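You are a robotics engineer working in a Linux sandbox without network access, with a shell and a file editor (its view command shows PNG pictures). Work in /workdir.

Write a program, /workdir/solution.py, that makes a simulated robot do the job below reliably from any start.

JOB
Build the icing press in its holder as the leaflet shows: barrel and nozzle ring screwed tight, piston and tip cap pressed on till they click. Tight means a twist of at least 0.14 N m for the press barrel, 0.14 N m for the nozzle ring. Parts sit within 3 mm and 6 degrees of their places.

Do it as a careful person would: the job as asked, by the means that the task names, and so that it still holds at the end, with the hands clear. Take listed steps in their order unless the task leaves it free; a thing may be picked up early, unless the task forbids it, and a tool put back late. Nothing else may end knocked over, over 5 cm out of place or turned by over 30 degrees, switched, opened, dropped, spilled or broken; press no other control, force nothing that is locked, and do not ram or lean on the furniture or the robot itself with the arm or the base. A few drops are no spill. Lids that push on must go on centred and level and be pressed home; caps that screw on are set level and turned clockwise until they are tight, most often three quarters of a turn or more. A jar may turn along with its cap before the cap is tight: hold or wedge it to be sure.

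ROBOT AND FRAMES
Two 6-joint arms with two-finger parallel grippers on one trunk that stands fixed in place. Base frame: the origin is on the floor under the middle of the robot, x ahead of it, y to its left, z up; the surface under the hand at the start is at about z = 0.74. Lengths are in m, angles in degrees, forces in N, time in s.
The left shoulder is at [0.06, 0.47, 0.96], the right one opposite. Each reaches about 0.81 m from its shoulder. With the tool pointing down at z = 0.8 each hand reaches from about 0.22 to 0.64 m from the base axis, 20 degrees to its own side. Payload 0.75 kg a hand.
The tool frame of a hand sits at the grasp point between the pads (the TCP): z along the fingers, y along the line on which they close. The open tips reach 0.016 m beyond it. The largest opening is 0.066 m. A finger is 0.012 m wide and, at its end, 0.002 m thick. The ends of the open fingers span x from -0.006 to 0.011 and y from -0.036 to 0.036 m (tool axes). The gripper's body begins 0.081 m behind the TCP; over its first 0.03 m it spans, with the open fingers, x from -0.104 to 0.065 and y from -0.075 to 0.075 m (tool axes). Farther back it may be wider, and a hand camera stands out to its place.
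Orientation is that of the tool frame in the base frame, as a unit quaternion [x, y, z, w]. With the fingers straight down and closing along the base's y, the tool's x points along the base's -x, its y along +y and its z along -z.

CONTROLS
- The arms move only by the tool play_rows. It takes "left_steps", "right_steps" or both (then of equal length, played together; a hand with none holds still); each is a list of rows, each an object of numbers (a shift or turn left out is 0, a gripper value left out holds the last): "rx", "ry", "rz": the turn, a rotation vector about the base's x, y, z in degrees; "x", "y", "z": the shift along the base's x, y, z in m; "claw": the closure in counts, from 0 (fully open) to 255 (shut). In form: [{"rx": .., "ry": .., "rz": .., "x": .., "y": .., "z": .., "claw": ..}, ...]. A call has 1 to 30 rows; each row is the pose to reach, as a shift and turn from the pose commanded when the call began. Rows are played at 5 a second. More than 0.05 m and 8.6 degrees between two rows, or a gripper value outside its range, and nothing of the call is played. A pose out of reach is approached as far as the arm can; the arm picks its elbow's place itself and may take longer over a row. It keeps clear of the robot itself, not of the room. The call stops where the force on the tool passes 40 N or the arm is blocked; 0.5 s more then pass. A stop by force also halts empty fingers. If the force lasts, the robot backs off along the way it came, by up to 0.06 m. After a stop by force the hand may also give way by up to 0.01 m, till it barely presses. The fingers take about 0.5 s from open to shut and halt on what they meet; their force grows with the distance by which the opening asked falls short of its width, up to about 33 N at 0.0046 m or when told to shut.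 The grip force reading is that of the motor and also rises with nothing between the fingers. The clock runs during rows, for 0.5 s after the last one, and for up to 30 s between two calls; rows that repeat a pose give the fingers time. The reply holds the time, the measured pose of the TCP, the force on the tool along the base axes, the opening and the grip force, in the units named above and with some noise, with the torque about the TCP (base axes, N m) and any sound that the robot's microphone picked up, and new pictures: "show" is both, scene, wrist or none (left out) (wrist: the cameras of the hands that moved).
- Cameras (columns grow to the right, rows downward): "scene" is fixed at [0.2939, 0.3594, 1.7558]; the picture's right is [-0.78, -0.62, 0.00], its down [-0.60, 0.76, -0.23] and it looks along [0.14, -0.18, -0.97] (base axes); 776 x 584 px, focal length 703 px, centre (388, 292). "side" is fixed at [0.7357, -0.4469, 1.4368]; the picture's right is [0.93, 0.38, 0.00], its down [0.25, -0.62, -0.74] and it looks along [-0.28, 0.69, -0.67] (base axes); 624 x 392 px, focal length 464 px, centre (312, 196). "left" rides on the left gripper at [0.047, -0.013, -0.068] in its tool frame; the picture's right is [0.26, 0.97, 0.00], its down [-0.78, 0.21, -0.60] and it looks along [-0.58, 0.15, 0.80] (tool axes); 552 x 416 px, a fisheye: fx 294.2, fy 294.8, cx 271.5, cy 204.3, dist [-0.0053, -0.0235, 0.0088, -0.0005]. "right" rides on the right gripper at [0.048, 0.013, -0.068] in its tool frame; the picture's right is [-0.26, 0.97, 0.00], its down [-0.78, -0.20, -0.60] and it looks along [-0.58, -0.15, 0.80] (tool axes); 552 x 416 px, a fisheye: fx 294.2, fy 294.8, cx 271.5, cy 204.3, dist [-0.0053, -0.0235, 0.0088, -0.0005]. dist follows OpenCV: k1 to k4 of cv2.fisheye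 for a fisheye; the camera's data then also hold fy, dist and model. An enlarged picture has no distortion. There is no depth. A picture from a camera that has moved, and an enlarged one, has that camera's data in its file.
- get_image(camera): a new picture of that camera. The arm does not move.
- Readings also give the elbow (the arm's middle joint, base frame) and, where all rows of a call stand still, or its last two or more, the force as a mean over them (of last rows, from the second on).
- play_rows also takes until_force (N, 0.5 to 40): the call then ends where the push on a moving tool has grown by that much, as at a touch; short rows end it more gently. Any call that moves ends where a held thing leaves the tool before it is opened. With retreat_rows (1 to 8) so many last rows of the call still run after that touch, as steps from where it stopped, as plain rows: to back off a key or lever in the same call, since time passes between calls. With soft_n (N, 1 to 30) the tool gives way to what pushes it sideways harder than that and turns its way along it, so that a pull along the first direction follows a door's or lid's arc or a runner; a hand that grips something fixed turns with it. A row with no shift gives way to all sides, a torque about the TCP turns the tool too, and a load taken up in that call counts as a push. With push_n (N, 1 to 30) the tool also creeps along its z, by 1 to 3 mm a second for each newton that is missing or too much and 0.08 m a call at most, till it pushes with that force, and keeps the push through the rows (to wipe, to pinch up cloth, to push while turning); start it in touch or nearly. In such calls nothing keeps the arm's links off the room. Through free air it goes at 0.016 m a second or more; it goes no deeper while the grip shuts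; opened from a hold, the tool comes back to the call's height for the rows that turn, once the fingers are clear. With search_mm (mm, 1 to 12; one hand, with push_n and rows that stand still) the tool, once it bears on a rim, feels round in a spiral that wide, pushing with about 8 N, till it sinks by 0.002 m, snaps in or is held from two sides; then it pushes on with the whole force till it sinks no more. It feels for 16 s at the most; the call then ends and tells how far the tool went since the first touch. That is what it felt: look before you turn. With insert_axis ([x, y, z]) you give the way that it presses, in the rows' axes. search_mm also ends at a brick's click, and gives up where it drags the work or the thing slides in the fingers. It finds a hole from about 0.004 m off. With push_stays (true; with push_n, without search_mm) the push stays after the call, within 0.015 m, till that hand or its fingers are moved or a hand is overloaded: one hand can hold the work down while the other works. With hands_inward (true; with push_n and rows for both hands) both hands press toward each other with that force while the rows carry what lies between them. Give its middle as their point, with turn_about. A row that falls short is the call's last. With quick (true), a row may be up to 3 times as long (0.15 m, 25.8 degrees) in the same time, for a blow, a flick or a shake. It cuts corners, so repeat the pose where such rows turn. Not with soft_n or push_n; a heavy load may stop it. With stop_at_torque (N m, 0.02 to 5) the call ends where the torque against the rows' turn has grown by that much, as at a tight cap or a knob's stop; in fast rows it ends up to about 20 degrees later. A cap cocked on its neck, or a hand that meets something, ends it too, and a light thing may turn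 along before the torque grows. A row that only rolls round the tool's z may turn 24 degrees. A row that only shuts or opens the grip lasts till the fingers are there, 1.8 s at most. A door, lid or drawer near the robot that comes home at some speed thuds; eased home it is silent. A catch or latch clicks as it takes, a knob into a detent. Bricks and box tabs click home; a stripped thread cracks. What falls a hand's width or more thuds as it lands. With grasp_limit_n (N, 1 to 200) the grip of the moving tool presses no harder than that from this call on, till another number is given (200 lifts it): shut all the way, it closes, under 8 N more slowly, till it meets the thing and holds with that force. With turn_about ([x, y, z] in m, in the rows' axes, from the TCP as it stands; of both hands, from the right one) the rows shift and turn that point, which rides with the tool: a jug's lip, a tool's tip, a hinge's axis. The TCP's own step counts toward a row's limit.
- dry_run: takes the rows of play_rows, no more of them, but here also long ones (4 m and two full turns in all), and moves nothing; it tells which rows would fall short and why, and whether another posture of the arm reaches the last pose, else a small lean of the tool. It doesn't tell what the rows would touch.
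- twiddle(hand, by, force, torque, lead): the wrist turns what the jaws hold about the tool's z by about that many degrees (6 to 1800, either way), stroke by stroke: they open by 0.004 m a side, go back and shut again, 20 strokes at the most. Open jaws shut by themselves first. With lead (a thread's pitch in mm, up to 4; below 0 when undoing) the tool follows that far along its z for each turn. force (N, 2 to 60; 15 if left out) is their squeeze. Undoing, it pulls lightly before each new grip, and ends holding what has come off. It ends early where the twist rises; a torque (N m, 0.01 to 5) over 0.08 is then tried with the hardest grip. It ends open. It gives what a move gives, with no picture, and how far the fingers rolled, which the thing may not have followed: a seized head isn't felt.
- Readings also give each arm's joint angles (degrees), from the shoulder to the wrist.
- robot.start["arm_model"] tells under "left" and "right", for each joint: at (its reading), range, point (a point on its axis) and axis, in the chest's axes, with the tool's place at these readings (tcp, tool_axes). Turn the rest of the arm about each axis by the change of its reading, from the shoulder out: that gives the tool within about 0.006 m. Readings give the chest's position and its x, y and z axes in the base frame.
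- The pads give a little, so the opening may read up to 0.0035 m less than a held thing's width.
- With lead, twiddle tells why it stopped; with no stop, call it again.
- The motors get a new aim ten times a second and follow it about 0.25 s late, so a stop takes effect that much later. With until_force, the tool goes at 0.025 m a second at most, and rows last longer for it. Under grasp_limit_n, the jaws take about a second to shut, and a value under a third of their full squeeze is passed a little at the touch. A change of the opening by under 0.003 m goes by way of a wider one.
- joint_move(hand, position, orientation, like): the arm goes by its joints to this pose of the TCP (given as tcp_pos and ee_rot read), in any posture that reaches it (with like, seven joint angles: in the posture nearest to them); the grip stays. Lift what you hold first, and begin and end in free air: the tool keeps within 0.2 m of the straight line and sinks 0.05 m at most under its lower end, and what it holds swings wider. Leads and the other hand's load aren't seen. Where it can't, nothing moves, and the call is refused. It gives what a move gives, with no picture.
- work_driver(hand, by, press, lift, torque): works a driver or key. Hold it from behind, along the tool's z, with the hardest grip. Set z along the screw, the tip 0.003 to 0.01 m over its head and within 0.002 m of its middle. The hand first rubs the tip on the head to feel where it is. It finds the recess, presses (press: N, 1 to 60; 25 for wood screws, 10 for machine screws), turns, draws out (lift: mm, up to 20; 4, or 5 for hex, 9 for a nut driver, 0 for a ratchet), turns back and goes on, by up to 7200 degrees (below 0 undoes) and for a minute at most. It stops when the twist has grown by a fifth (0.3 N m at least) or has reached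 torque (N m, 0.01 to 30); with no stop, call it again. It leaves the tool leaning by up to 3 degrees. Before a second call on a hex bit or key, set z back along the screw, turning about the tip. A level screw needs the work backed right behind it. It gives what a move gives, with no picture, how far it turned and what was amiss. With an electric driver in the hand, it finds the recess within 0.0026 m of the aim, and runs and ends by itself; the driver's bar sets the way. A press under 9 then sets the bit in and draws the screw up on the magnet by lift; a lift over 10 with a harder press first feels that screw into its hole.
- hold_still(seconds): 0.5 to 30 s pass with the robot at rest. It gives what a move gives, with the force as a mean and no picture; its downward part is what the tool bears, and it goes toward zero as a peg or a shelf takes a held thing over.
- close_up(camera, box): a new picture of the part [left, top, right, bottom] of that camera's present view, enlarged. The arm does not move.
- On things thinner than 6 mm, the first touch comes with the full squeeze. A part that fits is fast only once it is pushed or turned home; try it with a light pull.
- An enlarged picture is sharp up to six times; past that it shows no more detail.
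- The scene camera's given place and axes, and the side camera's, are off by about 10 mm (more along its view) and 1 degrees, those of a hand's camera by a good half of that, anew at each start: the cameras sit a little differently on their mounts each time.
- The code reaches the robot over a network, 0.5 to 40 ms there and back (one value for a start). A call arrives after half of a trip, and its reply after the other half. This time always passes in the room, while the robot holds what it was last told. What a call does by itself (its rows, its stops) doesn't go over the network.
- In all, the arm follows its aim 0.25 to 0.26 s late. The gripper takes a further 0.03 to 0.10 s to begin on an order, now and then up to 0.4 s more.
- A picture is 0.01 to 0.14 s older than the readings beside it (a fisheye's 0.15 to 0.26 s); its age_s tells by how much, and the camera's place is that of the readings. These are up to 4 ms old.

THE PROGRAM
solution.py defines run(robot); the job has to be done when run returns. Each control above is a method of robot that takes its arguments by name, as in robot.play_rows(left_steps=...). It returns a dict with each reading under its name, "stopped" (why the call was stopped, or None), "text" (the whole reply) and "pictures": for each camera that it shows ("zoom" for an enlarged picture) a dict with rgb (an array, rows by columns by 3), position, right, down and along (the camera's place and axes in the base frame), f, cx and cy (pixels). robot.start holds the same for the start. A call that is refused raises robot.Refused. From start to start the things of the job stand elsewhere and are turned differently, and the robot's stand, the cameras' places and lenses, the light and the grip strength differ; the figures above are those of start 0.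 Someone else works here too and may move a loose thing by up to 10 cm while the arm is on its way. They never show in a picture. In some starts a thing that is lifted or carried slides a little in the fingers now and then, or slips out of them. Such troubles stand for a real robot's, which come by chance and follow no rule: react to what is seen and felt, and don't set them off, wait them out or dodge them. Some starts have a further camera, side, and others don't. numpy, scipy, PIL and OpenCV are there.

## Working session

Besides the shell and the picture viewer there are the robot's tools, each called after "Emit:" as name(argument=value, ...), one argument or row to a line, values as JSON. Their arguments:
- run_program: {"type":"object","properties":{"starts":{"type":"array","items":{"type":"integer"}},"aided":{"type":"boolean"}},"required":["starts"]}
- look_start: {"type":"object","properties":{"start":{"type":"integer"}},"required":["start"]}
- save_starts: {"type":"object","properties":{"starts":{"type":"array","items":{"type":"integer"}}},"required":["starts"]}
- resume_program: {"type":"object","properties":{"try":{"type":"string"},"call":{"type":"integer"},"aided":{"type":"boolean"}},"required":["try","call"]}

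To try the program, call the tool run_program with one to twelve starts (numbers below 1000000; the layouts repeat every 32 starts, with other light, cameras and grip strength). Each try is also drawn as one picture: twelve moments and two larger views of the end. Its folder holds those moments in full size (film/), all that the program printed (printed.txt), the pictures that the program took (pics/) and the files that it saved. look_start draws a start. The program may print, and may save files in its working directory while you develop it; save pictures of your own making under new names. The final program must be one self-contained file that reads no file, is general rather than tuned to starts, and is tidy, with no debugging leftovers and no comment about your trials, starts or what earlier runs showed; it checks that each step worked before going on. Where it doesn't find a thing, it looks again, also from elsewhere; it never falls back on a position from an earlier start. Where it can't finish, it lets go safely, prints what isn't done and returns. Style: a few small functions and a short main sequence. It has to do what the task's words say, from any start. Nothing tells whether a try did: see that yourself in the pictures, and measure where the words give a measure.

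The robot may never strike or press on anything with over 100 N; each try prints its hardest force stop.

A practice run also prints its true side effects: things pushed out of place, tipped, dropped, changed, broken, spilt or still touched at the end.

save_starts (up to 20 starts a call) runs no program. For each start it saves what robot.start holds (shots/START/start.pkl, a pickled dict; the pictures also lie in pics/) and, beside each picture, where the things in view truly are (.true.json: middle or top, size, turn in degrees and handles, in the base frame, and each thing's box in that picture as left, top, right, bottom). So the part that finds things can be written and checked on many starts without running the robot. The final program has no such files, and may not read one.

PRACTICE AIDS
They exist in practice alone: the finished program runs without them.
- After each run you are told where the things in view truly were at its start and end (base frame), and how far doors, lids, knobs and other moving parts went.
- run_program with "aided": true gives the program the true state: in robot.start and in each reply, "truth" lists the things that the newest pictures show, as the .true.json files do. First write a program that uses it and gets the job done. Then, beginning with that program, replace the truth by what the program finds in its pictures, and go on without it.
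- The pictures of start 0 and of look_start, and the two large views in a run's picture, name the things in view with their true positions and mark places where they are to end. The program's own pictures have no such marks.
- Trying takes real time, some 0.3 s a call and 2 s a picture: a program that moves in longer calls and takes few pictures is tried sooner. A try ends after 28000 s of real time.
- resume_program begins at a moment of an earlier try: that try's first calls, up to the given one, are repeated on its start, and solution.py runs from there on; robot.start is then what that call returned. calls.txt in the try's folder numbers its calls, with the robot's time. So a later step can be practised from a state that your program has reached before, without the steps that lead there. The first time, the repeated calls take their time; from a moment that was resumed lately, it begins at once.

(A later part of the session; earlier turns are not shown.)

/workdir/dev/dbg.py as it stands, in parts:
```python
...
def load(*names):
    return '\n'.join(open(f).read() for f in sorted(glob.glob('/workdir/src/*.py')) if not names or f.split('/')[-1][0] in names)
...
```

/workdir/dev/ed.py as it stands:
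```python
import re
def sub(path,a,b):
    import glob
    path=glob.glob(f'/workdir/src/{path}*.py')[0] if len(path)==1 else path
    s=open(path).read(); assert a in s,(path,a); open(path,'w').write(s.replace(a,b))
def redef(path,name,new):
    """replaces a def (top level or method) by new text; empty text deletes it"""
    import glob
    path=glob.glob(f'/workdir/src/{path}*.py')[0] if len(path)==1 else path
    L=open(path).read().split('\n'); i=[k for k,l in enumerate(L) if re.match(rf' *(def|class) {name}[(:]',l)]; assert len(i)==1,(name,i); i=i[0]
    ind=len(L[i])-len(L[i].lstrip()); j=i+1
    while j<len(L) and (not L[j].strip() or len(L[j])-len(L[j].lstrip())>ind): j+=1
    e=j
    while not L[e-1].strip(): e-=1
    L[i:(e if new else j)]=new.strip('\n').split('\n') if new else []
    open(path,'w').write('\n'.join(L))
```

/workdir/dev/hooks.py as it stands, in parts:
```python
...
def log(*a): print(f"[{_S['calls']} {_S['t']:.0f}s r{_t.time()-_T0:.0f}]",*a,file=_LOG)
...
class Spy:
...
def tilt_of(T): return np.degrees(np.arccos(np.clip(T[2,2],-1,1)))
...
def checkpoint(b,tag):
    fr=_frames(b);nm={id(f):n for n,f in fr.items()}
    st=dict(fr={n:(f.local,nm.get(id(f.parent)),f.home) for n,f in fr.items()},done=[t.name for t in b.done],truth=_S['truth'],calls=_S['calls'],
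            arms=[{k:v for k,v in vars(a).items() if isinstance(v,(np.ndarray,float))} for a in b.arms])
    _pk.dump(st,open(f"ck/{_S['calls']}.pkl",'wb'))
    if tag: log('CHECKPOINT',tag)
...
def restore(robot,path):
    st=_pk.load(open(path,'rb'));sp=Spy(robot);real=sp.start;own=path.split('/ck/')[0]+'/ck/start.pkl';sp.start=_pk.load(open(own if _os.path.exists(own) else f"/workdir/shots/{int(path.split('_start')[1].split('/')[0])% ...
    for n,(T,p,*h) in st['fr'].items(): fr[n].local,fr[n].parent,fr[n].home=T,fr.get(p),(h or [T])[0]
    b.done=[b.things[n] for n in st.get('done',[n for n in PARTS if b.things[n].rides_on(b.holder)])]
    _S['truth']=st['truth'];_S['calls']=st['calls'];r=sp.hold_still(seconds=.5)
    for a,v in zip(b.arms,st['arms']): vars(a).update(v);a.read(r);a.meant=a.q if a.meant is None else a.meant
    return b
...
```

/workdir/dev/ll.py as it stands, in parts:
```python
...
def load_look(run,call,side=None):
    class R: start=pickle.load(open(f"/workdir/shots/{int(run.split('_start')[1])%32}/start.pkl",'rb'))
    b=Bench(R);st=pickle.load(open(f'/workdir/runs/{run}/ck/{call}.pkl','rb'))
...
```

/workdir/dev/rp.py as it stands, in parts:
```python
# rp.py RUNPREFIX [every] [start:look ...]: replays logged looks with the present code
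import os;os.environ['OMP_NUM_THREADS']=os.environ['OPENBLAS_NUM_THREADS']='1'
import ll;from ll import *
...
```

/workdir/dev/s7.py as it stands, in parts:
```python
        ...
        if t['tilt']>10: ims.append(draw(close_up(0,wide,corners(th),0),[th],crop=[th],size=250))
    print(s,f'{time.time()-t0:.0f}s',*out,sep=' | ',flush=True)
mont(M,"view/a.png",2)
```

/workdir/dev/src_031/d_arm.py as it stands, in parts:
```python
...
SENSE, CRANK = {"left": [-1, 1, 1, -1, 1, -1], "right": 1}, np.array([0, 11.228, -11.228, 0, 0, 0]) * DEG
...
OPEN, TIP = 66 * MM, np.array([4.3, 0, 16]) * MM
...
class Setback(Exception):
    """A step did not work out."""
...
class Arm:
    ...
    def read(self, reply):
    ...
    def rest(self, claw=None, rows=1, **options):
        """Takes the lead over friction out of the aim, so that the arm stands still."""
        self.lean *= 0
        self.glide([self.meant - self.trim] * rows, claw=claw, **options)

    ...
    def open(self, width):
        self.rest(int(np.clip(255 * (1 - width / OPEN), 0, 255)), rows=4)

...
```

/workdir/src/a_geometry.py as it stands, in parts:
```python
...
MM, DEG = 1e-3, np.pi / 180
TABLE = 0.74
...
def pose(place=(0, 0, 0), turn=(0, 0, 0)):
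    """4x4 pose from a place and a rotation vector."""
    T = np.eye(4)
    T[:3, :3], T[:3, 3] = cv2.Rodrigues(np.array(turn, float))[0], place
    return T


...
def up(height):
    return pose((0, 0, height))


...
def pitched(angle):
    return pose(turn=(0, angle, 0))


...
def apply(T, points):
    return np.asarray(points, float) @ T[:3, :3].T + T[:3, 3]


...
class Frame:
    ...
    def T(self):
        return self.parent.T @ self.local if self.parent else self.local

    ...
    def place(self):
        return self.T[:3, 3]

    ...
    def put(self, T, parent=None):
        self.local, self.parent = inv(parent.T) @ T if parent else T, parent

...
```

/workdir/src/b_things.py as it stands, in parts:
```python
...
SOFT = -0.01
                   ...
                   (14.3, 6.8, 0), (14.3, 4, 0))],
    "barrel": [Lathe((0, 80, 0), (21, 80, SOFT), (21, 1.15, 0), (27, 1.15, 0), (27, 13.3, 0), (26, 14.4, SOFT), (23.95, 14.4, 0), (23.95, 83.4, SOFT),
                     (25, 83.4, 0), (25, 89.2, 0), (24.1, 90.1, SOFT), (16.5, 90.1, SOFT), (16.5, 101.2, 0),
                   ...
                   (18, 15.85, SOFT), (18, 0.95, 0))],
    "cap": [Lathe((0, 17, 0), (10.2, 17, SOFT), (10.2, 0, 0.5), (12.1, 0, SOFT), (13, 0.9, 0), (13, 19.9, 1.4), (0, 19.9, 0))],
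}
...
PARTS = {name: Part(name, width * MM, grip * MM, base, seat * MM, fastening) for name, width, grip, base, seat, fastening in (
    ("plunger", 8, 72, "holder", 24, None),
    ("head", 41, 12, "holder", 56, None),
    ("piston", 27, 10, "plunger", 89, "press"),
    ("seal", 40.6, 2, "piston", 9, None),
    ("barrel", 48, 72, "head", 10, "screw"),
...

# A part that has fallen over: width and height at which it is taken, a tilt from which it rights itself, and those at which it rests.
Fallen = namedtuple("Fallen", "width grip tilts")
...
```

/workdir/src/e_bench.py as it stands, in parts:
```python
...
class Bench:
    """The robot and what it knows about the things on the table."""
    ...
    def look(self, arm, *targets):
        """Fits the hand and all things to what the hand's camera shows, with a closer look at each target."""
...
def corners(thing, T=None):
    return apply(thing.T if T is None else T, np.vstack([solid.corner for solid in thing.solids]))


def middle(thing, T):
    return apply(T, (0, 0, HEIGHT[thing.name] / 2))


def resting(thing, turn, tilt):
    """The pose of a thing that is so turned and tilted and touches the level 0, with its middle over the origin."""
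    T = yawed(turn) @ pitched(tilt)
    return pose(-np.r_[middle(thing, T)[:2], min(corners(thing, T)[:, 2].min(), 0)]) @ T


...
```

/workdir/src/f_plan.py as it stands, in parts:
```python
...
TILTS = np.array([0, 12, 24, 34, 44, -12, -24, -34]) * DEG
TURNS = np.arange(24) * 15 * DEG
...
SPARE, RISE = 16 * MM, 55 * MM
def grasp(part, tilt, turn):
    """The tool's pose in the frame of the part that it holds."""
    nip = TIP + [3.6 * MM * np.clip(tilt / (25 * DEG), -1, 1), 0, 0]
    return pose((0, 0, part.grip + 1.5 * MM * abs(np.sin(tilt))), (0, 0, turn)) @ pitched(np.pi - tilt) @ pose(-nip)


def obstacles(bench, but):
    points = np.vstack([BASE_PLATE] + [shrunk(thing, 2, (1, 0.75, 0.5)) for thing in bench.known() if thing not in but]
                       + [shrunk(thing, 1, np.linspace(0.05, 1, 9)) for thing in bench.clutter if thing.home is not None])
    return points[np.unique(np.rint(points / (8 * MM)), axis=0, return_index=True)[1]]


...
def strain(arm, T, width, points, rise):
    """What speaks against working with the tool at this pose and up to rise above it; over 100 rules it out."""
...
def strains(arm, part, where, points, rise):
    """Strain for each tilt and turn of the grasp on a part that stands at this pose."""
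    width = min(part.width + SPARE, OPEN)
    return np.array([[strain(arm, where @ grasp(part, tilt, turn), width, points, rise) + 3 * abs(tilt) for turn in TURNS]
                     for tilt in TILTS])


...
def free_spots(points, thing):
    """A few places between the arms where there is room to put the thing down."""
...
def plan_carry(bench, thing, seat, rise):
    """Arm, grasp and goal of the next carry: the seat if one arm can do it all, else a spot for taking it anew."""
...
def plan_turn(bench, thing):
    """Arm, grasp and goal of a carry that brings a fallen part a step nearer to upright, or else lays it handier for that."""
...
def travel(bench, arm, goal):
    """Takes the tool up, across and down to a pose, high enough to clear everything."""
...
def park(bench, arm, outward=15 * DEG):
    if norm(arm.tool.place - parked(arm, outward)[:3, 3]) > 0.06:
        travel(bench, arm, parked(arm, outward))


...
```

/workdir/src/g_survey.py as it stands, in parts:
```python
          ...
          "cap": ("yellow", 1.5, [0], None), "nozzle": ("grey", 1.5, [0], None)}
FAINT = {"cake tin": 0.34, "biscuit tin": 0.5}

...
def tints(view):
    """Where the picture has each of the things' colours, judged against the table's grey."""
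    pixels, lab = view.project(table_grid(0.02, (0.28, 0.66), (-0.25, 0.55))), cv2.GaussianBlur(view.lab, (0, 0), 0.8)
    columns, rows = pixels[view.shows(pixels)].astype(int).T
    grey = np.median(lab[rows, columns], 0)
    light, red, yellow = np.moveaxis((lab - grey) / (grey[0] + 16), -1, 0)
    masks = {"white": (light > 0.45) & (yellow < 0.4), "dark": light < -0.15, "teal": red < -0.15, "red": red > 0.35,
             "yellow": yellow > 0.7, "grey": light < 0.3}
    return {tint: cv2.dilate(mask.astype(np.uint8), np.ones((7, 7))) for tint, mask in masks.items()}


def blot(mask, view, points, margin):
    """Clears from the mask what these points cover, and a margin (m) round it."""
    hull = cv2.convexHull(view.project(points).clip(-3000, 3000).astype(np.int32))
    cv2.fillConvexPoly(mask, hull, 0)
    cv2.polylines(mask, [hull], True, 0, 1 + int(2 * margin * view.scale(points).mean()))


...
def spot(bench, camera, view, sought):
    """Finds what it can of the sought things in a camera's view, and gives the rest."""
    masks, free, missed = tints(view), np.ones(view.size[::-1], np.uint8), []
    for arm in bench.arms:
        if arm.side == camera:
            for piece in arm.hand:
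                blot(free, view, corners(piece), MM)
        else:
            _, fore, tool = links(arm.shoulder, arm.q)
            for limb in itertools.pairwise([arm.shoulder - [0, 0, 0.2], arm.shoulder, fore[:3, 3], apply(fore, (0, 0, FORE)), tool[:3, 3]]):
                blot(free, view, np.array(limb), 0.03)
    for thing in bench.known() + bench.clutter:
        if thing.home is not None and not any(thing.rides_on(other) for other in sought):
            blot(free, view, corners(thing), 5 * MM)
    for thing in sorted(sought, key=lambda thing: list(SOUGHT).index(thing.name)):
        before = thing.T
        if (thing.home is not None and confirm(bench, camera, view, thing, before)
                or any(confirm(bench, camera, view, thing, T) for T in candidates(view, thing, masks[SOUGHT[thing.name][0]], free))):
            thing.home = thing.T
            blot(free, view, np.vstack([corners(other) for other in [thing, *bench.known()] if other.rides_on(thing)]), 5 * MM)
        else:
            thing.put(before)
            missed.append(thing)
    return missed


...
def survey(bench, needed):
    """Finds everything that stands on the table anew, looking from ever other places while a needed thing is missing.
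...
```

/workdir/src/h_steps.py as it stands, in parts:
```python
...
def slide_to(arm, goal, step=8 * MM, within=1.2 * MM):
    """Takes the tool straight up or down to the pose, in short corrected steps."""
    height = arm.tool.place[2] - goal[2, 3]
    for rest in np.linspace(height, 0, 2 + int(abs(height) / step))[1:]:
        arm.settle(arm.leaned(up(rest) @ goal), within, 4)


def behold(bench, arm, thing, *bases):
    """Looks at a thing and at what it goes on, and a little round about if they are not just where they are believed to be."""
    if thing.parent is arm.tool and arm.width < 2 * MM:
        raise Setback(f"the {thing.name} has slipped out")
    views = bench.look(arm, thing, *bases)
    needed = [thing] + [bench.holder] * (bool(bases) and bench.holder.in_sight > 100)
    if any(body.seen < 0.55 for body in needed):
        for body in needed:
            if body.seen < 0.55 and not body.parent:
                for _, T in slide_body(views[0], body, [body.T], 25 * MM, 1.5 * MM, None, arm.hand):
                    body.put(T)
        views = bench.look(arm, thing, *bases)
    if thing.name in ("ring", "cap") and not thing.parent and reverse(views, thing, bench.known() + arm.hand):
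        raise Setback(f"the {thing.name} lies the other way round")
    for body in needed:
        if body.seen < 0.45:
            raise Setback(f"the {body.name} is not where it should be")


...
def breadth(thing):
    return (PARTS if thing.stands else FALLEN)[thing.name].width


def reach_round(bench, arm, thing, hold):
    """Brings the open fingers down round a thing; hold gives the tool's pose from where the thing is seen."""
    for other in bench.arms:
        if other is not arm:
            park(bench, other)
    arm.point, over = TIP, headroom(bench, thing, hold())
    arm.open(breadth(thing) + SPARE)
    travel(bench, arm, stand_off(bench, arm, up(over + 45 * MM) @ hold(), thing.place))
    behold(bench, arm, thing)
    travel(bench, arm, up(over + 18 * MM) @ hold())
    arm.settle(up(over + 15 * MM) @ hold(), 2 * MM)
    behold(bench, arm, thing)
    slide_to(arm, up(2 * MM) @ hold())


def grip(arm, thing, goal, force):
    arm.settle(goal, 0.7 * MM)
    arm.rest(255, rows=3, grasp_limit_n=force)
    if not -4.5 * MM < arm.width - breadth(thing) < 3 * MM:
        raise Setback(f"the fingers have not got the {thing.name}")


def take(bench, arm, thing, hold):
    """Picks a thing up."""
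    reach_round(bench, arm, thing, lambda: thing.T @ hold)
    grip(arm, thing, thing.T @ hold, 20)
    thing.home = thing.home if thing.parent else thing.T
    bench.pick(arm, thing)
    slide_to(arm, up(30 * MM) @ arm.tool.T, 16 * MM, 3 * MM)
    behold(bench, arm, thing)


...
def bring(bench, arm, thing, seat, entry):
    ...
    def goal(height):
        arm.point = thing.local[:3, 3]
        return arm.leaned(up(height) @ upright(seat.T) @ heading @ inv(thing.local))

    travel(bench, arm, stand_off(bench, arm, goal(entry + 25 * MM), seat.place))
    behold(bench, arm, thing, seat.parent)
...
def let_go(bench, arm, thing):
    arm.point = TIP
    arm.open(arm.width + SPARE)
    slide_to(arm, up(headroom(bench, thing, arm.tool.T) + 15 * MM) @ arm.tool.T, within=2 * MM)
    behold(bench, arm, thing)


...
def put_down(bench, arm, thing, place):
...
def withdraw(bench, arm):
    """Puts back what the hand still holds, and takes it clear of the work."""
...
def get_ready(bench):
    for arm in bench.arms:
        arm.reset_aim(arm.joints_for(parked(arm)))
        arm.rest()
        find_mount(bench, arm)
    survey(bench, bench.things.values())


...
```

View /workdir/view/a.png

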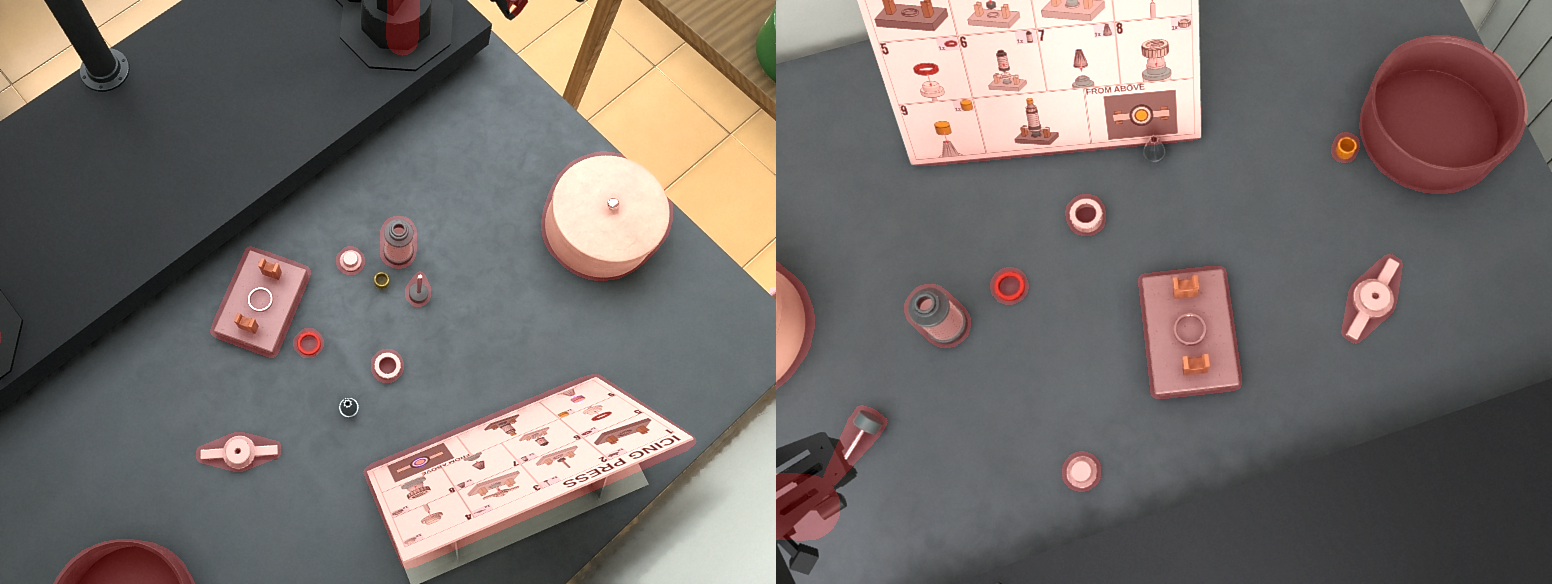

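```bash
cd /workdir && python - <<'E'
import sys; sys.path.insert(0,'dev')
from ed import *
sub('g','yellow > 0.7','yellow > 0.4')
sub('g','''FAINT = {"cake tin": 0.34, "biscuit tin": 0.5}''','''FAINT = {"cake tin": 0.34, "biscuit tin": 0.5, "plunger": 0.53}''')
sub('g','''                blot(free, view, np.array(limb), 0.03)
''','''                blot(free, view, np.array(limb), 0.04)
            blot(free, view, apply(tool, [TIP, *itertools.product((-0.1, 0.07), (-0.07, 0.07), (-0.08, -0.16))]), 0.01)
''')
sub('h','("ring", "cap") and','("piston", "ring", "cap") and')
sub('b','(10.2, 17, SOFT), (10.2, 0, 0.5)','(10.6, 17, SOFT), (10.6, 0, 0.5)')
sub('b','(21, 80, SOFT), (21, 1.15, 0)','(22, 80, SOFT), (22, 0, 0.5), (25.9, 0, SOFT)')
E
cat > dev/x8.py <<'E'
def run(robot):
  try:
    CK=['030_start4/ck/349','030_start6/ck/341','030_start7/ck/343','030_start11/ck/334','030_start12/ck/352','030_start15/ck/326','031_start49/ck/680','029_start29/ck/780']
    def when(c):
        d,n=c.split('/ck/');L=open(f'/workdir/runs/{d}/log.txt').read();return float(L.split(f'[{n} ')[1].split('s')[0])
    def off(c):
        st=_pk.load(open(f'/workdir/runs/{c}.pkl','rb'));return min(norm(np.delete(robot.start[f"{s}_joint angles"],2)*SENSE[s]*DEG+CRANK-a['q']) for s,a in zip(('left','right'),st['arms']))/DEG+abs(when(c)-robot.start['time_s'])/10
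    c=min(CK,key=off);b=restore(robot,f'/workdir/runs/{c}.pkl');log('FROM',c)
    for t in b.things.values():
        if not t.parent: t.put(t.home)
    for a in b.arms: withdraw(b,a)
    b.robot.get_image(camera='scene')
    upset=[t for t in b.things.values() if t.name in PARTS and t.name!='seal' and _S['truth'][t.name]['tilt']>20]
    survey(b,upset)
    for t in upset:
        for _ in range(8):
            try:
                if not t.stands: a,h,p=plan_turn(b,t);take(b,a,t,h);put_down(b,a,t,p)
                else:
                    a,h,p=plan_carry(b,t,up(.1)@b.holder.T,RISE);reach_round(b,a,t,lambda:t.T@h);let_go(b,a,t);log('CHECKPOINT righted',t.name,_S['truth'][t.name]['tilt']);break
            except Setback:
                for a in b.arms: withdraw(b,a)
                survey(b,[t])
  except Exception: log('CRASH',_tb.format_exc(limit=-3))
  log('END')
E
./mk dev/x8.py; ls runs/031_start49/ck | grep -E '^6[78]'
```

```text
67.pkl
680.pkl
```

Emit:
resume_program(
  try="031_start49",
  call=681,
  aided=true,
)

```text
start 49: the program ran to its end; ended at 841 s after 105 calls; force stops 0; side effects: none; picture: runs/032_start49/film.png
truly, at the start (base frame, m): press holder middle [0.432, 0.135, 0.774], turned -177.0 degrees; plunger middle [0.435, 0.486, 0.789], turned -86.0 degrees; winged press head middle [0.328, -0.076, 0.75], turned -158.0 degrees; piston seal middle [0.571, 0.08, 0.744], turned -102.0 degrees; star nozzle middle [0.508, -0.023, 0.76], turned 121.0 degrees; piston middle [0.399, 0.337, 0.75], turned -117.0 degrees; press barrel middle [0.605, 0.186, 0.793], turned 96.0 degrees; nozzle ring middle [0.588, 0.363, 0.749], turned -75.0 degrees; tip cap middle [0.501, -0.084, 0.75], turned -111.0 degrees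; cake tin middle [0.57, -0.36, 0.777], turned -90.0 degrees
truly, at the end (base frame, m): press holder middle [0.431, 0.135, 0.774], turned -178.0 degrees; plunger middle [0.431, 0.135, 0.813], turned -121.0 degrees; winged press head middle [0.431, 0.135, 0.806], turned -179.0 degrees; piston seal middle [0.431, 0.135, 0.866], turned -96.0 degrees; star nozzle middle [0.646, -0.081, 0.751], turned 54.0 degrees; piston middle [0.431, 0.135, 0.863], turned 132.0 degrees; press barrel middle [0.431, 0.135, 0.859], turned 122.0 degrees; nozzle ring middle [0.588, 0.363, 0.749], turned -75.0 degrees; tip cap middle [0.501, -0.084, 0.75], turned -111.0 degrees; lid middle [0.58, 0.66, 0.828], turned -90.0 degrees; cake tin middle [0.57, -0.36, 0.777], turned -90.0 degrees; biscuit tin middle [0.58, 0.66, 0.782], turned -90.0 degrees
```

```bash
cd /workdir; W=220 ./lg 032 0 50
```

```text
[0] REPLY {'stopped': 'stopped in row 15 (left hand): the held thing left the tool; the commanded pose is now the measured one', 'heard': 'thud', 'stopped in row 15 (left hand)': 'the held thing left the tool; the comman
[681] FROM 031_start49/ck/680
[682] SETBACK the nozzle has slipped out
[693] confirm scene holder True 0.83/242 [432.6 139] [0.431, 0.135, 0.774]
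[694] confirm scene ring True 0.92/158 [590.4 365.7] [0.588, 0.363, 0.749]
[695] confirm scene cap True 0.92/87 [501.3 -80.7] [0.501, -0.084, 0.75]
[696] confirm scene nozzle False 0.03/119 [530.5 4.1] [0.646, -0.081, 0.751]
[697] confirm scene nozzle True 0.78/150 [665.5 -85.4] [0.646, -0.081, 0.751]
[697] calib left [-1.5 0.3 -0.7 2.4 -1.8 5.1] [-0 0.1] [-3 6.9 -2.2 -0.4 0.2 0] [0.2 0.3 0.2]
[697] calib right [0.1 0.3 0.2 -2.6 1.2 -2.4] [0 0] [-2.9 15.1 2.6 0.1 0.1 -0] [0.1 0 -0.1]
[697] SETBACK no arm can take the nozzle as it lies
[705] confirm scene holder True 0.83/243 [432.2 138.2] [0.431, 0.135, 0.774]
[706] confirm scene ring True 0.95/158 [590.1 365.5] [0.588, 0.363, 0.749]
[707] confirm scene cap True 0.92/87 [501.1 -81.7] [0.501, -0.084, 0.75]
[708] confirm scene nozzle True 0.72/137 [665.2 -86.2] [0.646, -0.081, 0.751]
[708] calib left [-1.5 0.3 -0.7 2.4 -1.8 5.1] [-0 0.1] [-3 6.9 -2.2 -0.4 0.2 0] [0.2 0.3 0.2]
[708] calib right [0.1 0.3 0.2 -2.6 1.2 -2.4] [0 0] [-2.9 15.1 2.6 0.1 0.1 -0] [0.1 0 -0.1]
[708] SETBACK no arm can take the nozzle as it lies
[716] confirm scene holder True 0.82/243 [431.9 137.6] [0.431, 0.135, 0.774]
[717] confirm scene ring True 0.95/158 [589.8 365.3] [0.588, 0.363, 0.749]
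[718] confirm scene cap True 0.92/87 [501 -82.5] [0.501, -0.084, 0.75]
[719] confirm scene nozzle True 0.74/152 [665.2 -87] [0.646, -0.081, 0.751]
[719] calib left [-1.5 0.3 -0.7 2.4 -1.8 5.1] [-0 0.1] [-3 6.9 -2.2 -0.4 0.2 0] [0.2 0.3 0.2]
[719] calib right [0.1 0.3 0.2 -2.6 1.2 -2.4] [0 0] [-2.9 15.1 2.6 0.1 0.1 -0] [0.1 0 -0.1]
[719] SETBACK no arm can take the nozzle as it lies
[727] confirm scene holder True 0.83/243 [431.6 137] [0.431, 0.135, 0.774]
[728] confirm scene ring True 0.94/158 [589.6 365] [0.588, 0.363, 0.749]
[729] confirm scene cap True 0.92/87 [500.9 -83.2] [0.501, -0.084, 0.75]
[730] confirm scene nozzle True 0.74/152 [665.1 -87.6] [0.646, -0.081, 0.751]
[730] calib left [-1.5 0.3 -0.7 2.4 -1.8 5.1] [-0 0.1] [-3 6.9 -2.2 -0.4 0.2 0] [0.2 0.3 0.2]
[730] calib right [0.1 0.3 0.2 -2.6 1.2 -2.4] [0 0] [-2.9 15.1 2.6 0.1 0.1 -0] [0.1 0 -0.1]
[730] SETBACK no arm can take the nozzle as it lies
[738] confirm scene holder True 0.84/243 [431.3 136.4] [0.431, 0.135, 0.774]
[739] confirm scene ring True 0.94/158 [589.3 364.7] [0.588, 0.363, 0.749]
[740] confirm scene cap True 0.92/87 [500.7 -83.9] [0.501, -0.084, 0.75]
[741] confirm scene nozzle True 0.74/137 [665.1 -88.2] [0.646, -0.081, 0.751]
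[741] calib left [-1.5 0.3 -0.7 2.4 -1.8 5.1] [-0 0.1] [-3 6.9 -2.2 -0.4 0.2 0] [0.2 0.3 0.2]
[741] calib right [0.1 0.3 0.2 -2.6 1.2 -2.4] [0 0] [-2.9 15.1 2.6 0.1 0.1 -0] [0.1 0 -0.1]
[741] SETBACK no arm can take the nozzle as it lies
[749] confirm scene holder True 0.84/243 [431 135.9] [0.431, 0.135, 0.774]
[750] confirm scene ring True 0.94/158 [589 364.3] [0.588, 0.363, 0.749]
[751] confirm scene cap True 0.92/87 [500.6 -84.6] [0.501, -0.084, 0.75]
[752] confirm scene nozzle True 0.73/137 [665.2 -88.8] [0.646, -0.081, 0.751]
[752] calib left [-1.5 0.3 -0.7 2.4 -1.8 5.1] [-0 0.1] [-3 6.9 -2.2 -0.4 0.2 0] [0.2 0.3 0.2]
[752] calib right [0.1 0.3 0.2 -2.6 1.2 -2.4] [0 0] [-2.9 15.1 2.6 0.1 0.1 -0] [0.1 0 -0.1]
[752] SETBACK no arm can take the nozzle as it lies
[760] confirm scene holder True 0.85/243 [430.8 135.3] [0.431, 0.135, 0.774]
[761] confirm scene ring True 0.95/158 [588.7 364] [0.588, 0.363, 0.749]
[762] confirm scene cap True 0.92/87 [500.5 -85.3] [0.501, -0.084, 0.75]
[763] confirm scene nozzle True 0.73/137 [665.1 -89.3] [0.646, -0.081, 0.751]
```

```bash
cd /workdir && python - <<'E'
import sys; sys.path.insert(0,'dev')
from ed import *
redef('f','plan_turn','''def pinch(part, tilt, turn):
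    """The tool's pose in the frame of a fallen part, which may be taken from any side."""
    return pose((0, 0, part.grip), (0, 0, turn)) @ pitched(np.pi - tilt) @ pose([0, 0, 4 * MM] - TIP)


def best_pinch(arm, part, where, tilt, turns, points):
    """Strain and turn of the best pinch with this tilt on a part that lies at this pose."""
    width, options = min(part.width + SPARE, OPEN), [(1000, 0)]
    for turn in turns:
        T = where @ pinch(part, tilt, turn)
        if T[2, 2] < -0.3 and abs(T[2, 1]) < 0.55 and apply(T, TIP)[2] - abs(T[2, :2]) @ (5 * MM, width / 2) > TABLE + MM:
            options.append((strain(arm, T, width, points, RISE) + 20 * abs(T[2, 1]) + 10 * T[2, 0] ** 2, turn))
    return min(options)


def turn_goals(bench, thing, points):
    """Poses at which a fallen part could be put down, a step nearer to upright or just handier, with the strain still to come."""
    part, goals = FALLEN[thing.name], []
    now = 1 + abs(np.cos(part.tilts[1:]) - thing.T[2, 2]).argmin()
    for spot, turn, stage in itertools.product(free_spots(points, thing), TURNS[::2], (now - 1, now)):
        goal, later = pose(spot) @ resting(thing, turn, part.tilts[stage]), 0
        if stage:
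            tilt = part.tilts[stage - 1:stage + 1].mean()
            later = min(best_pinch(arm, part, goal, sign * tilt, (0, np.pi), points)[0] for arm in bench.arms for sign in (1, -1))
        goals.append((60 * stage + later, goal))
    return sorted(goals, key=lambda goal: goal[0])


def plan_turn(bench, thing):
    """Arm, grasp and goal of the next carry of a fallen part. The fingers may close on it somewhat askew."""
    part, points, best, plan = FALLEN[thing.name], obstacles(bench, [thing]), 400, None
    goals, nip = turn_goals(bench, thing, points), apply(thing.T, (0, 0, part.grip))
    skews = sorted(range(-part.skew, part.skew + 1, 15), key=abs)
    for skew, arm, tilt in itertools.product(skews, bench.arms, np.arange(-180, 180, 4) * DEG):
        where = pose(nip, (0, 0, skew * DEG)) @ pose(-nip) @ thing.T
        taking, turn = best_pinch(arm, part, where, tilt, (0, np.pi) if thing.name == "head" else TURNS, points)
        for later, goal in goals:
            if abs(skew) + taking + later < best:
                leaving, spin = best_pinch(arm, part, goal, tilt, (0, np.pi), points)
                if abs(skew) + taking + leaving + later < best:
                    best, hold = abs(skew) + taking + leaving + later, inv(thing.T) @ where @ pinch(part, tilt, turn)
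                    plan = arm, hold, goal @ pinch(part, tilt, spin) @ inv(hold)
    if not plan:
        raise Setback(f"no arm can take the {thing.name} as it lies")
    return plan
''')
s=open('src/b_things.py').read();s=s[:s.index('# A part that has fallen')]+'''# A part that has fallen over: width and height at which it is pinched, by how many degrees the fingers may be askew,
# a tilt from which it rights itself, and the tilts at which it comes to rest.
Fallen = namedtuple("Fallen", "width grip skew tilts")
FALLEN = {name: Fallen(width * MM, grip * MM, skew, np.array(tilts) * DEG) for name, width, grip, skew, *tilts in (
    ("plunger", 8, 50, 45, 15, 99),
    ("head", 54, 5, 30, 70, 180),
    ("piston", 39, 4.5, 30, 35, 122, 180),
    ("seal", 40.6, 4, 30, 30, 90),
    ("barrel", 48, 60, 15, 8, 92),
    ("nozzle", 31.5, 7, 45, 20, 105),
    ("ring", 44.2, 9, 30, 15, 90, 180),
    ("cap", 26, 10, 30, 15, 90, 180))}
''';open('src/b_things.py','w').write(s)
sub('h','if not -4.5 * MM < arm.width - breadth(thing) < 3 * MM:','if arm.width < 2 * MM or thing.stands and not -4.5 * MM < arm.width - breadth(thing) < 3 * MM:')
sub('h','''16 * MM, 3 * MM)
    behold(bench, arm, thing)''','''16 * MM, 3 * MM)
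    if thing.stands:
        behold(bench, arm, thing)''')
sub('h','''inv(thing.local))
    behold(bench, arm, thing)
    slide_to(arm, up(8''','''inv(thing.local))
    bench.look(arm, thing)
    slide_to(arm, up(8''')
sub('h','''        try:
            behold(bench, arm, thing)
            put_down(bench, arm, thing, thing.home)
        except Setback:
            thing.put(thing.home)
''','''        if arm.width > 2 * MM:
            with contextlib.suppress(Setback):
                put_down(bench, arm, thing, thing.home)
        thing.put(thing.home)
''')
sub('dev/ll.py','''    class R: start=pickle.load(open(f"/workdir/shots/{int(run.split('_start')[1])%32}/start.pkl",'rb'))''','''    own=f'/workdir/runs/{run}/ck/start.pkl'
    class R: start=pickle.load(open(own if os.path.exists(own) else f"/workdir/shots/{int(run.split('_start')[1])%32}/start.pkl",'rb'))''')
E
cat > dev/t1.py <<'E'
import os;os.environ['OMP_NUM_THREADS']=os.environ['OPENBLAS_NUM_THREADS']='1'
from ll import *
import multiprocessing as mp
np.set_printoptions(precision=0,suppress=True)
runs=[os.path.basename(d) for d in sorted(glob.glob('/workdir/runs/031_*'))]
def one(i):
    rs=np.random.RandomState(i);run=runs[i%10];ck=sorted(int(os.path.basename(f)[:-4]) for f in glob.glob(f'/workdir/runs/{run}/ck/[0-9]*.pkl'))[5]
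    b,_,_=load_look(run,ck);n=['plunger','piston','barrel','nozzle','ring','cap','head','seal'][i%6 if i>1 else 6+i];t=b.things[n];pts=obstacles(b,[t])
    while 1:
        T=pose(t.home[:3,3]+np.r_[rs.randn(2)*.05,0])@resting(t,rs.rand()*7,rs.choice(FALLEN[n].tilts[1:]))
        if norm(corners(t,T)[::3,None,:2]-pts[pts[:,2]<TABLE+.08,:2],axis=-1).min()>.006: break
    t.put(T);out=f"{i} {n} d{min(norm((middle(t,T)-a.shoulder)[:2]) for a in b.arms):.2f} t{np.degrees(np.arccos(T[2,2])):.0f}";t0=time.time()
    try:
        for k in range(5):
            a,h,p=plan_turn(b,t);out+=f" | {a.side[0]} {np.degrees(np.arcsin(-(t.T@h)[2,:2]))}>{np.degrees(np.arcsin(-(p@h)[2,:2]))} t{np.degrees(np.arccos(p[2,2].clip(-1,1))):.0f}";t.put(p)
            if p[2,2]>.3: break
    except Setback as e: out+=' FAIL'
    return out+f' {time.time()-t0:.0f}s'
for o in mp.Pool(2).imap(one,range(int(sys.argv[1]))): print(o,flush=True)
E
timeout 560 python dev/t1.py 36
```

```text
0 head d0.57 t180 | r [48. -0.]>[-62.  -0.] t70 7s
1 seal d0.64 t90 | r [12. 30.]>[-46.   0.] t51 14s
2 barrel d0.43 t92 | l [-24.  -0.]>[60.  0.] t8 7s
3 nozzle d0.43 t105 | r [-15.  -0.]>[-15.  -0.] t105 | r [45. -0.]>[-40.  -0.] t20 22s
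4 ring d0.36 t180 | l [44.  0.]>[-46.  -0.] t90 | l [-34.   0.]>[41. -0.] t15 21s
5 cap d0.66 t90 | r [-14. -15.]>[-14.  -0.] t90 | r [38. -0.]>[-37.  -0.] t15 14s
6 plunger d0.61 t99 | r [-30. -15.]>[53. -0.] t15 8s
7 piston d0.45 t122 | l [-38.   0.]>[49. -0.] t35 10s
8 barrel d0.62 t92 | l [32. -0.]>[-52.  -0.] t8 6s
9 nozzle d0.62 t105 | r [-36. -14.]>[48.  0.] t28 8s
10 ring d0.54 t90 | l [50. -0.]>[-25.  -0.] t15 10s
11 cap d0.54 t180 | l [48.  0.]>[-42.  -0.] t90 | r [ 36. -15.]>[-37.  -0.] t15 26s
12 plunger d0.68 t99 | r [-14.  30.]>[69.  0.] t54 5s
13 piston d0.45 t122 | l [10.  0.]>[10. -0.] t122 | r [46. -0.]>[-41.  -0.] t35 17s
14 barrel d0.60 t92 | r [-16.  15.]>[68. -0.] t8 6s
15 nozzle d0.64 t105 | l [14. 14.]>[15.  0.] t105 | r [45. -0.]>[-40.  -0.] t20 16s
16 ring d0.59 t90 | l [-26.  -0.]>[49. -0.] t21 9s
17 cap d0.54 t90 | r [ 29. -15.]>[-45.  -0.] t15 11s
18 plunger d0.44 t99 | l [-35.  -0.]>[49. -0.] t15 9s
19 piston d0.47 t122 | l [-42.  13.]>[45.  0.] t41 9s
20 barrel d0.73 t92 | r [ 24. -30.]>[28.  0.] t92 | r [48.  0.]>[-36.  -0.] t8 11s
21 nozzle d0.63 t105 | r [40. 14.]>[-44.  -0.] t20 9s
22 ring d0.54 t90 | l [-26. -30.]>[45.  0.] t15 9s
23 cap d0.63 t180 | r [-40.  -0.]>[50.  0.] t90 | r [34.  0.]>[-41.  -0.] t15 18s
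24 plunger d0.74 t99 FAIL 7s
25 piston d0.22 t180 | l [-40.  -0.]>[18.  0.] t122 | r [46. -0.]>[-41.  -0.] t35 21s
26 barrel d0.41 t92 | l [40. -0.]>[-44.  -0.] t8 5s
27 nozzle d0.67 t105 | r [-40. -14.]>[44. -0.] t28 8s
28 ring d0.48 t90 | l [34. -0.]>[-41.  -0.] t15 8s
29 cap d0.60 t90 | l [26. -0.]>[26.  0.] t90 | r [38. -0.]>[-37.  -0.] t15 11s
30 plunger d0.37 t99 | l [-39.  -0.]>[45.  0.] t15 8s
31 piston d0.43 t122 | l [-38. -13.]>[49. -0.] t35 10s
32 barrel d0.45 t92 | l [-20.  -0.]>[64.  0.] t8 5s
33 nozzle d0.49 t105 | r [-37.  -0.]>[48.  0.] t25 18s
34 ring d0.39 t90 | l [-34.   0.]>[41. -0.] t15 10s
35 cap d0.56 t180 | r [-44.   0.]>[46.  0.] t90 | r [-33. -15.]>[41.  0.] t15 19s
```

```bash
cd /workdir && cat > dev/x9.py <<'E'
def run(robot):
  try:
    b=Bench(Spy(robot));get_ready(b);rs=np.random.RandomState(int(b.holder.place[0]*1e6))
    for n in rs.choice(['plunger','barrel','nozzle','ring','cap','piston','head'],4,False,[.14,.14,.15,.18,.18,.16,.05]):
      t=b.things[n]
      try:
        pts=obstacles(b,[t]);c,a,i=min(((s.min(),a,s.argmin()) for a in b.arms for s in [strains(a,PARTS[n],t.T,pts,.06)+40*(TILTS[:,None]>-.4)]),key=lambda x:x[0])
        take(b,a,t,grasp(PARTS[n],TILTS[i//24],TURNS[i%24]));sp=free_spots(pts,t);sp=sp[rs.randint(len(sp))]
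        O=[(strain(a,T,.05,pts,.02)-min(tilt_of(T@t.local),115),k,T) for k,T in enumerate(pose(sp+[0,0,.085],(0,0,y))@pitched(np.pi-w*DEG)@pose(-TIP) for y in TURNS for w in (-60,-50,60,70,80))]
        travel(b,a,min(O,key=lambda o:o[0])[2]);a.open(OPEN);t.put(t.home);park(b,a);b.robot.get_image(camera='scene');x=_S['truth'][n]
        log('CHECKPOINT DROP',n,f"tilt{x['tilt']}");checkpoint(b,None)
      except Setback: t.put(t.home);a.open(OPEN);park(b,a)
      try:
        survey(b,[t])
        for _ in range(7):
            try:
                if not t.stands: a,h,p=plan_turn(b,t);take(b,a,t,h);put_down(b,a,t,p)
                else:
                    a,h,p=plan_carry(b,t,up(.1)@b.holder.T,RISE);reach_round(b,a,t,lambda:t.T@h);let_go(b,a,t);log('CHECKPOINT RIGHTED',t.name,_S['truth'][t.name]['tilt']);break
            except Setback:
                for a in b.arms: withdraw(b,a)
                survey(b,[t])
      except Setback: log('CHECKPOINT GAVEUP',n)
  except Exception: log('CRASH',_tb.format_exc(limit=-3))
  log('END')
E
./mk dev/x9.py
```

```text
(no output)
```

Emit:
run_program(
  starts=[53,54,56,57,59,62],
  aided=true,
)

```text
start 53: the program ran to its end; ended at 848 s after 564 calls; force stops 0; side effects: none; picture: runs/033_start53/film.png
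truly, at the start (base frame, m): press holder middle [0.47, 0.1, 0.774], turned -90.0 degrees; plunger middle [0.502, -0.082, 0.789], turned -31.0 degrees; winged press head middle [0.349, -0.09, 0.75], turned -84.0 degrees; piston seal middle [0.472, 0.269, 0.744], turned 157.0 degrees; star nozzle middle [0.565, 0.06, 0.76], turned -8.0 degrees; piston middle [0.466, 0.408, 0.75], turned 176.0 degrees; press barrel middle [0.397, 0.319, 0.793], turned -165.0 degrees; nozzle ring middle [0.321, 0.129, 0.749], turned -54.0 degrees; tip cap middle [0.418, -0.059, 0.75], turned 171.0 degrees; press leaflet middle [0.772, 0.194, 0.873], turned -94.0 degrees; lid middle [0.58, 0.61, 0.828], turned -90.0 degrees
truly, at the end (base frame, m): press holder middle [0.47, 0.1, 0.774], turned -90.0 degrees; plunger middle [0.274, -0.146, 0.789], turned 140.0 degrees; winged press head middle [0.383, -0.091, 0.75], turned 120.0 degrees; piston seal middle [0.472, 0.269, 0.744], turned 157.0 degrees; star nozzle middle [0.565, 0.06, 0.76], turned -8.0 degrees; piston middle [0.466, 0.408, 0.75], turned 176.0 degrees; press barrel middle [0.273, 0.022, 0.793], turned -125.0 degrees; nozzle ring middle [0.321, 0.129, 0.749], turned -54.0 degrees; tip cap middle [0.195, 0.094, 0.75], turned 120.0 degrees; cake tin middle [0.57, -0.41, 0.777], turned -90.0 degrees

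start 54: the program ran to its end; ended at 1336 s after 867 calls; force stops 0; side effects: none; picture: runs/033_start54/film.png
truly, at the start (base frame, m): press holder middle [0.459, 0.051, 0.774], turned -93.0 degrees; plunger middle [0.486, 0.185, 0.789], turned -158.0 degrees; winged press head middle [0.33, 0.164, 0.75], turned -75.0 degrees; piston seal middle [0.404, -0.155, 0.744], turned -84.0 degrees; star nozzle middle [0.552, -0.098, 0.76], turned -145.0 degrees; piston middle [0.513, 0.271, 0.75], turned -73.0 degrees; press barrel middle [0.337, 0.314, 0.793], turned 11.0 degrees; nozzle ring middle [0.44, 0.492, 0.749], turned -54.0 degrees; tip cap middle [0.564, 0.106, 0.75], turned 176.0 degrees; cake tin middle [0.57, -0.36, 0.777], turned -90.0 degrees; press leaflet middle [0.758, 0.108, 0.873], turned -85.0 degrees
truly, at the end (base frame, m): press holder middle [0.459, 0.052, 0.774], turned -93.0 degrees; plunger middle [0.486, 0.185, 0.789], turned -158.0 degrees; winged press head middle [0.33, 0.164, 0.75], turned -75.0 degrees; piston seal middle [0.404, -0.155, 0.744], turned -84.0 degrees; star nozzle middle [0.325, -0.011, 0.76], turned 161.0 degrees; piston middle [0.375, -0.072, 0.75], turned -48.0 degrees; press barrel middle [0.337, 0.314, 0.793], turned 11.0 degrees; nozzle ring middle [0.229, 0.074, 0.749], turned -157.0 degrees; tip cap middle [0.307, -0.114, 0.75], turned -2.0 degrees; cake tin middle [0.57, -0.36, 0.777], turned -90.0 degrees; press leaflet middle [0.758, 0.108, 0.873], turned -85.0 degrees

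start 56: the program ran to its end; ended at 863 s after 550 calls; force stops 0; side effects: none; picture: runs/033_start56/film.png
truly, at the start (base frame, m): press holder middle [0.452, 0.1, 0.774], turned -128.0 degrees; plunger middle [0.436, 0.337, 0.789], turned 94.0 degrees; winged press head middle [0.458, -0.152, 0.75], turned 145.0 degrees; piston seal middle [0.571, -0.184, 0.744], turned -36.0 degrees; star nozzle middle [0.475, -0.265, 0.76], turned -7.0 degrees; piston middle [0.497, 0.27, 0.75], turned 104.0 degrees; press barrel middle [0.599, 0.279, 0.793], turned 81.0 degrees; nozzle ring middle [0.31, 0.285, 0.749], turned 7.0 degrees; tip cap middle [0.599, 0.096, 0.75], turned -127.0 degrees
truly, at the end (base frame, m): press holder middle [0.452, 0.1, 0.774], turned -128.0 degrees; plunger middle [0.296, -0.294, 0.789], turned -13.0 degrees; winged press head middle [0.458, -0.152, 0.75], turned 145.0 degrees; piston seal middle [0.571, -0.184, 0.744], turned -36.0 degrees; star nozzle middle [0.263, -0.015, 0.76], turned -108.0 degrees; piston middle [0.497, 0.27, 0.75], turned 104.0 degrees; press barrel middle [0.347, -0.198, 0.793], turned -138.0 degrees; nozzle ring middle [0.255, -0.139, 0.749], turned -70.0 degrees; tip cap middle [0.599, 0.096, 0.75], turned -127.0 degrees; cake tin middle [0.57, -0.41, 0.777], turned -90.0 degrees; lid middle [0.58, 0.61, 0.828], turned -90.0 degrees; biscuit tin middle [0.58, 0.61, 0.782], turned -90.0 degrees

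start 57: the program ran to its end; ended at 853 s after 483 calls; force stops 0; side effects: none; picture: runs/033_start57/film.png
truly, at the start (base frame, m): press holder middle [0.493, 0.426, 0.774], turned -152.0 degrees; plunger middle [0.286, 0.049, 0.789], turned -120.0 degrees; winged press head middle [0.432, 0.003, 0.75], turned -16.0 degrees; piston seal middle [0.545, 0.07, 0.744], turned 142.0 degrees; star nozzle middle [0.504, -0.091, 0.76], turned 19.0 degrees; piston middle [0.447, 0.11, 0.75], turned 133.0 degrees; press barrel middle [0.392, 0.256, 0.793], turned 151.0 degrees; nozzle ring middle [0.529, 0.234, 0.749], turned 56.0 degrees; tip cap middle [0.362, 0.185, 0.75], turned -85.0 degrees
truly, at the end (base frame, m): press holder middle [0.493, 0.426, 0.774], turned -152.0 degrees; plunger middle [0.215, 0.025, 0.789], turned -111.0 degrees; winged press head middle [0.432, 0.003, 0.75], turned -16.0 degrees; piston seal middle [0.545, 0.07, 0.744], turned 142.0 degrees; star nozzle middle [0.501, -0.186, 0.76], turned 31.0 degrees; piston middle [0.447, 0.11, 0.75], turned 133.0 degrees; press barrel middle [0.396, 0.257, 0.793], turned 152.0 degrees; nozzle ring middle [0.282, -0.149, 0.749], turned -117.0 degrees; tip cap middle [0.363, 0.184, 0.75], turned -85.0 degrees; cake tin middle [0.57, -0.36, 0.777], turned -90.0 degrees

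start 59: the program ran to its end; ended at 1544 s after 1168 calls; force stops 1, the hardest at 40 N; side effects: none; picture: runs/033_start59/film.png
truly, at the start (base frame, m): press holder middle [0.418, 0.158, 0.774], turned 32.0 degrees; plunger middle [0.567, 0.082, 0.789], turned -151.0 degrees; winged press head middle [0.504, -0.034, 0.75], turned -51.0 degrees; piston seal middle [0.531, -0.203, 0.744], turned 22.0 degrees; star nozzle middle [0.291, 0.007, 0.76], turned 44.0 degrees; piston middle [0.363, 0.292, 0.75], turned 63.0 degrees; press barrel middle [0.601, 0.28, 0.793], turned 120.0 degrees; nozzle ring middle [0.324, 0.375, 0.749], turned 95.0 degrees; tip cap middle [0.349, -0.029, 0.75], turned -135.0 degrees
truly, at the end (base frame, m): press holder middle [0.418, 0.158, 0.774], turned 32.0 degrees; plunger middle [0.285, -0.162, 0.789], turned 77.0 degrees; winged press head middle [0.38, -0.131, 0.75], turned -29.0 degrees; piston seal middle [0.531, -0.203, 0.744], turned 22.0 degrees; star nozzle middle [0.429, -0.008, 0.76], turned -103.0 degrees; piston middle [0.363, 0.292, 0.75], turned 63.0 degrees; press barrel middle [0.601, 0.28, 0.793], turned 120.0 degrees; nozzle ring middle [0.324, 0.375, 0.749], turned 95.0 degrees; tip cap middle [0.251, -0.091, 0.75], turned 57.0 degrees; cake tin middle [0.62, -0.41, 0.777], turned -90.0 degrees

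start 62: the program ran to its end; ended at 980 s after 694 calls; force stops 0; side effects: none; picture: runs/033_start62/film.png
truly, at the start (base frame, m): press holder middle [0.411, 0.107, 0.774], turned 21.0 degrees; plunger middle [0.275, 0.33, 0.789], turned -63.0 degrees; winged press head middle [0.258, -0.076, 0.75], turned 91.0 degrees; piston seal middle [0.573, 0.092, 0.744], turned 106.0 degrees; star nozzle middle [0.458, -0.167, 0.76], turned 30.0 degrees; piston middle [0.36, 0.261, 0.75], turned -121.0 degrees; press barrel middle [0.479, 0.278, 0.793], turned 154.0 degrees; nozzle ring middle [0.465, 0.402, 0.749], turned -20.0 degrees; tip cap middle [0.539, 0.029, 0.75], turned 68.0 degrees; cake tin middle [0.57, -0.41, 0.777], turned -90.0 degrees; press leaflet middle [0.733, 0.127, 0.873], turned -89.0 degrees
truly, at the end (base frame, m): press holder middle [0.411, 0.107, 0.774], turned 21.0 degrees; plunger middle [0.441, -0.039, 0.789], turned 53.0 degrees; winged press head middle [0.408, -0.186, 0.75], turned -40.0 degrees; piston seal middle [0.573, 0.092, 0.744], turned 106.0 degrees; star nozzle middle [0.286, -0.166, 0.76], turned 105.0 degrees; piston middle [0.36, 0.261, 0.75], turned -121.0 degrees; press barrel middle [0.479, 0.278, 0.793], turned 154.0 degrees; nozzle ring middle [0.247, 0.014, 0.749], turned -133.0 degrees; tip cap middle [0.539, 0.029, 0.75], turned 68.0 degrees; cake tin middle [0.57, -0.41, 0.777], turned -90.0 degrees; lid middle [0.58, 0.61, 0.828], turned -90.0 degrees; biscuit tin middle [0.58, 0.61, 0.782], turned -90.0 degrees; press leaflet middle [0.733, 0.127, 0.873], turned -89.0 degrees
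```

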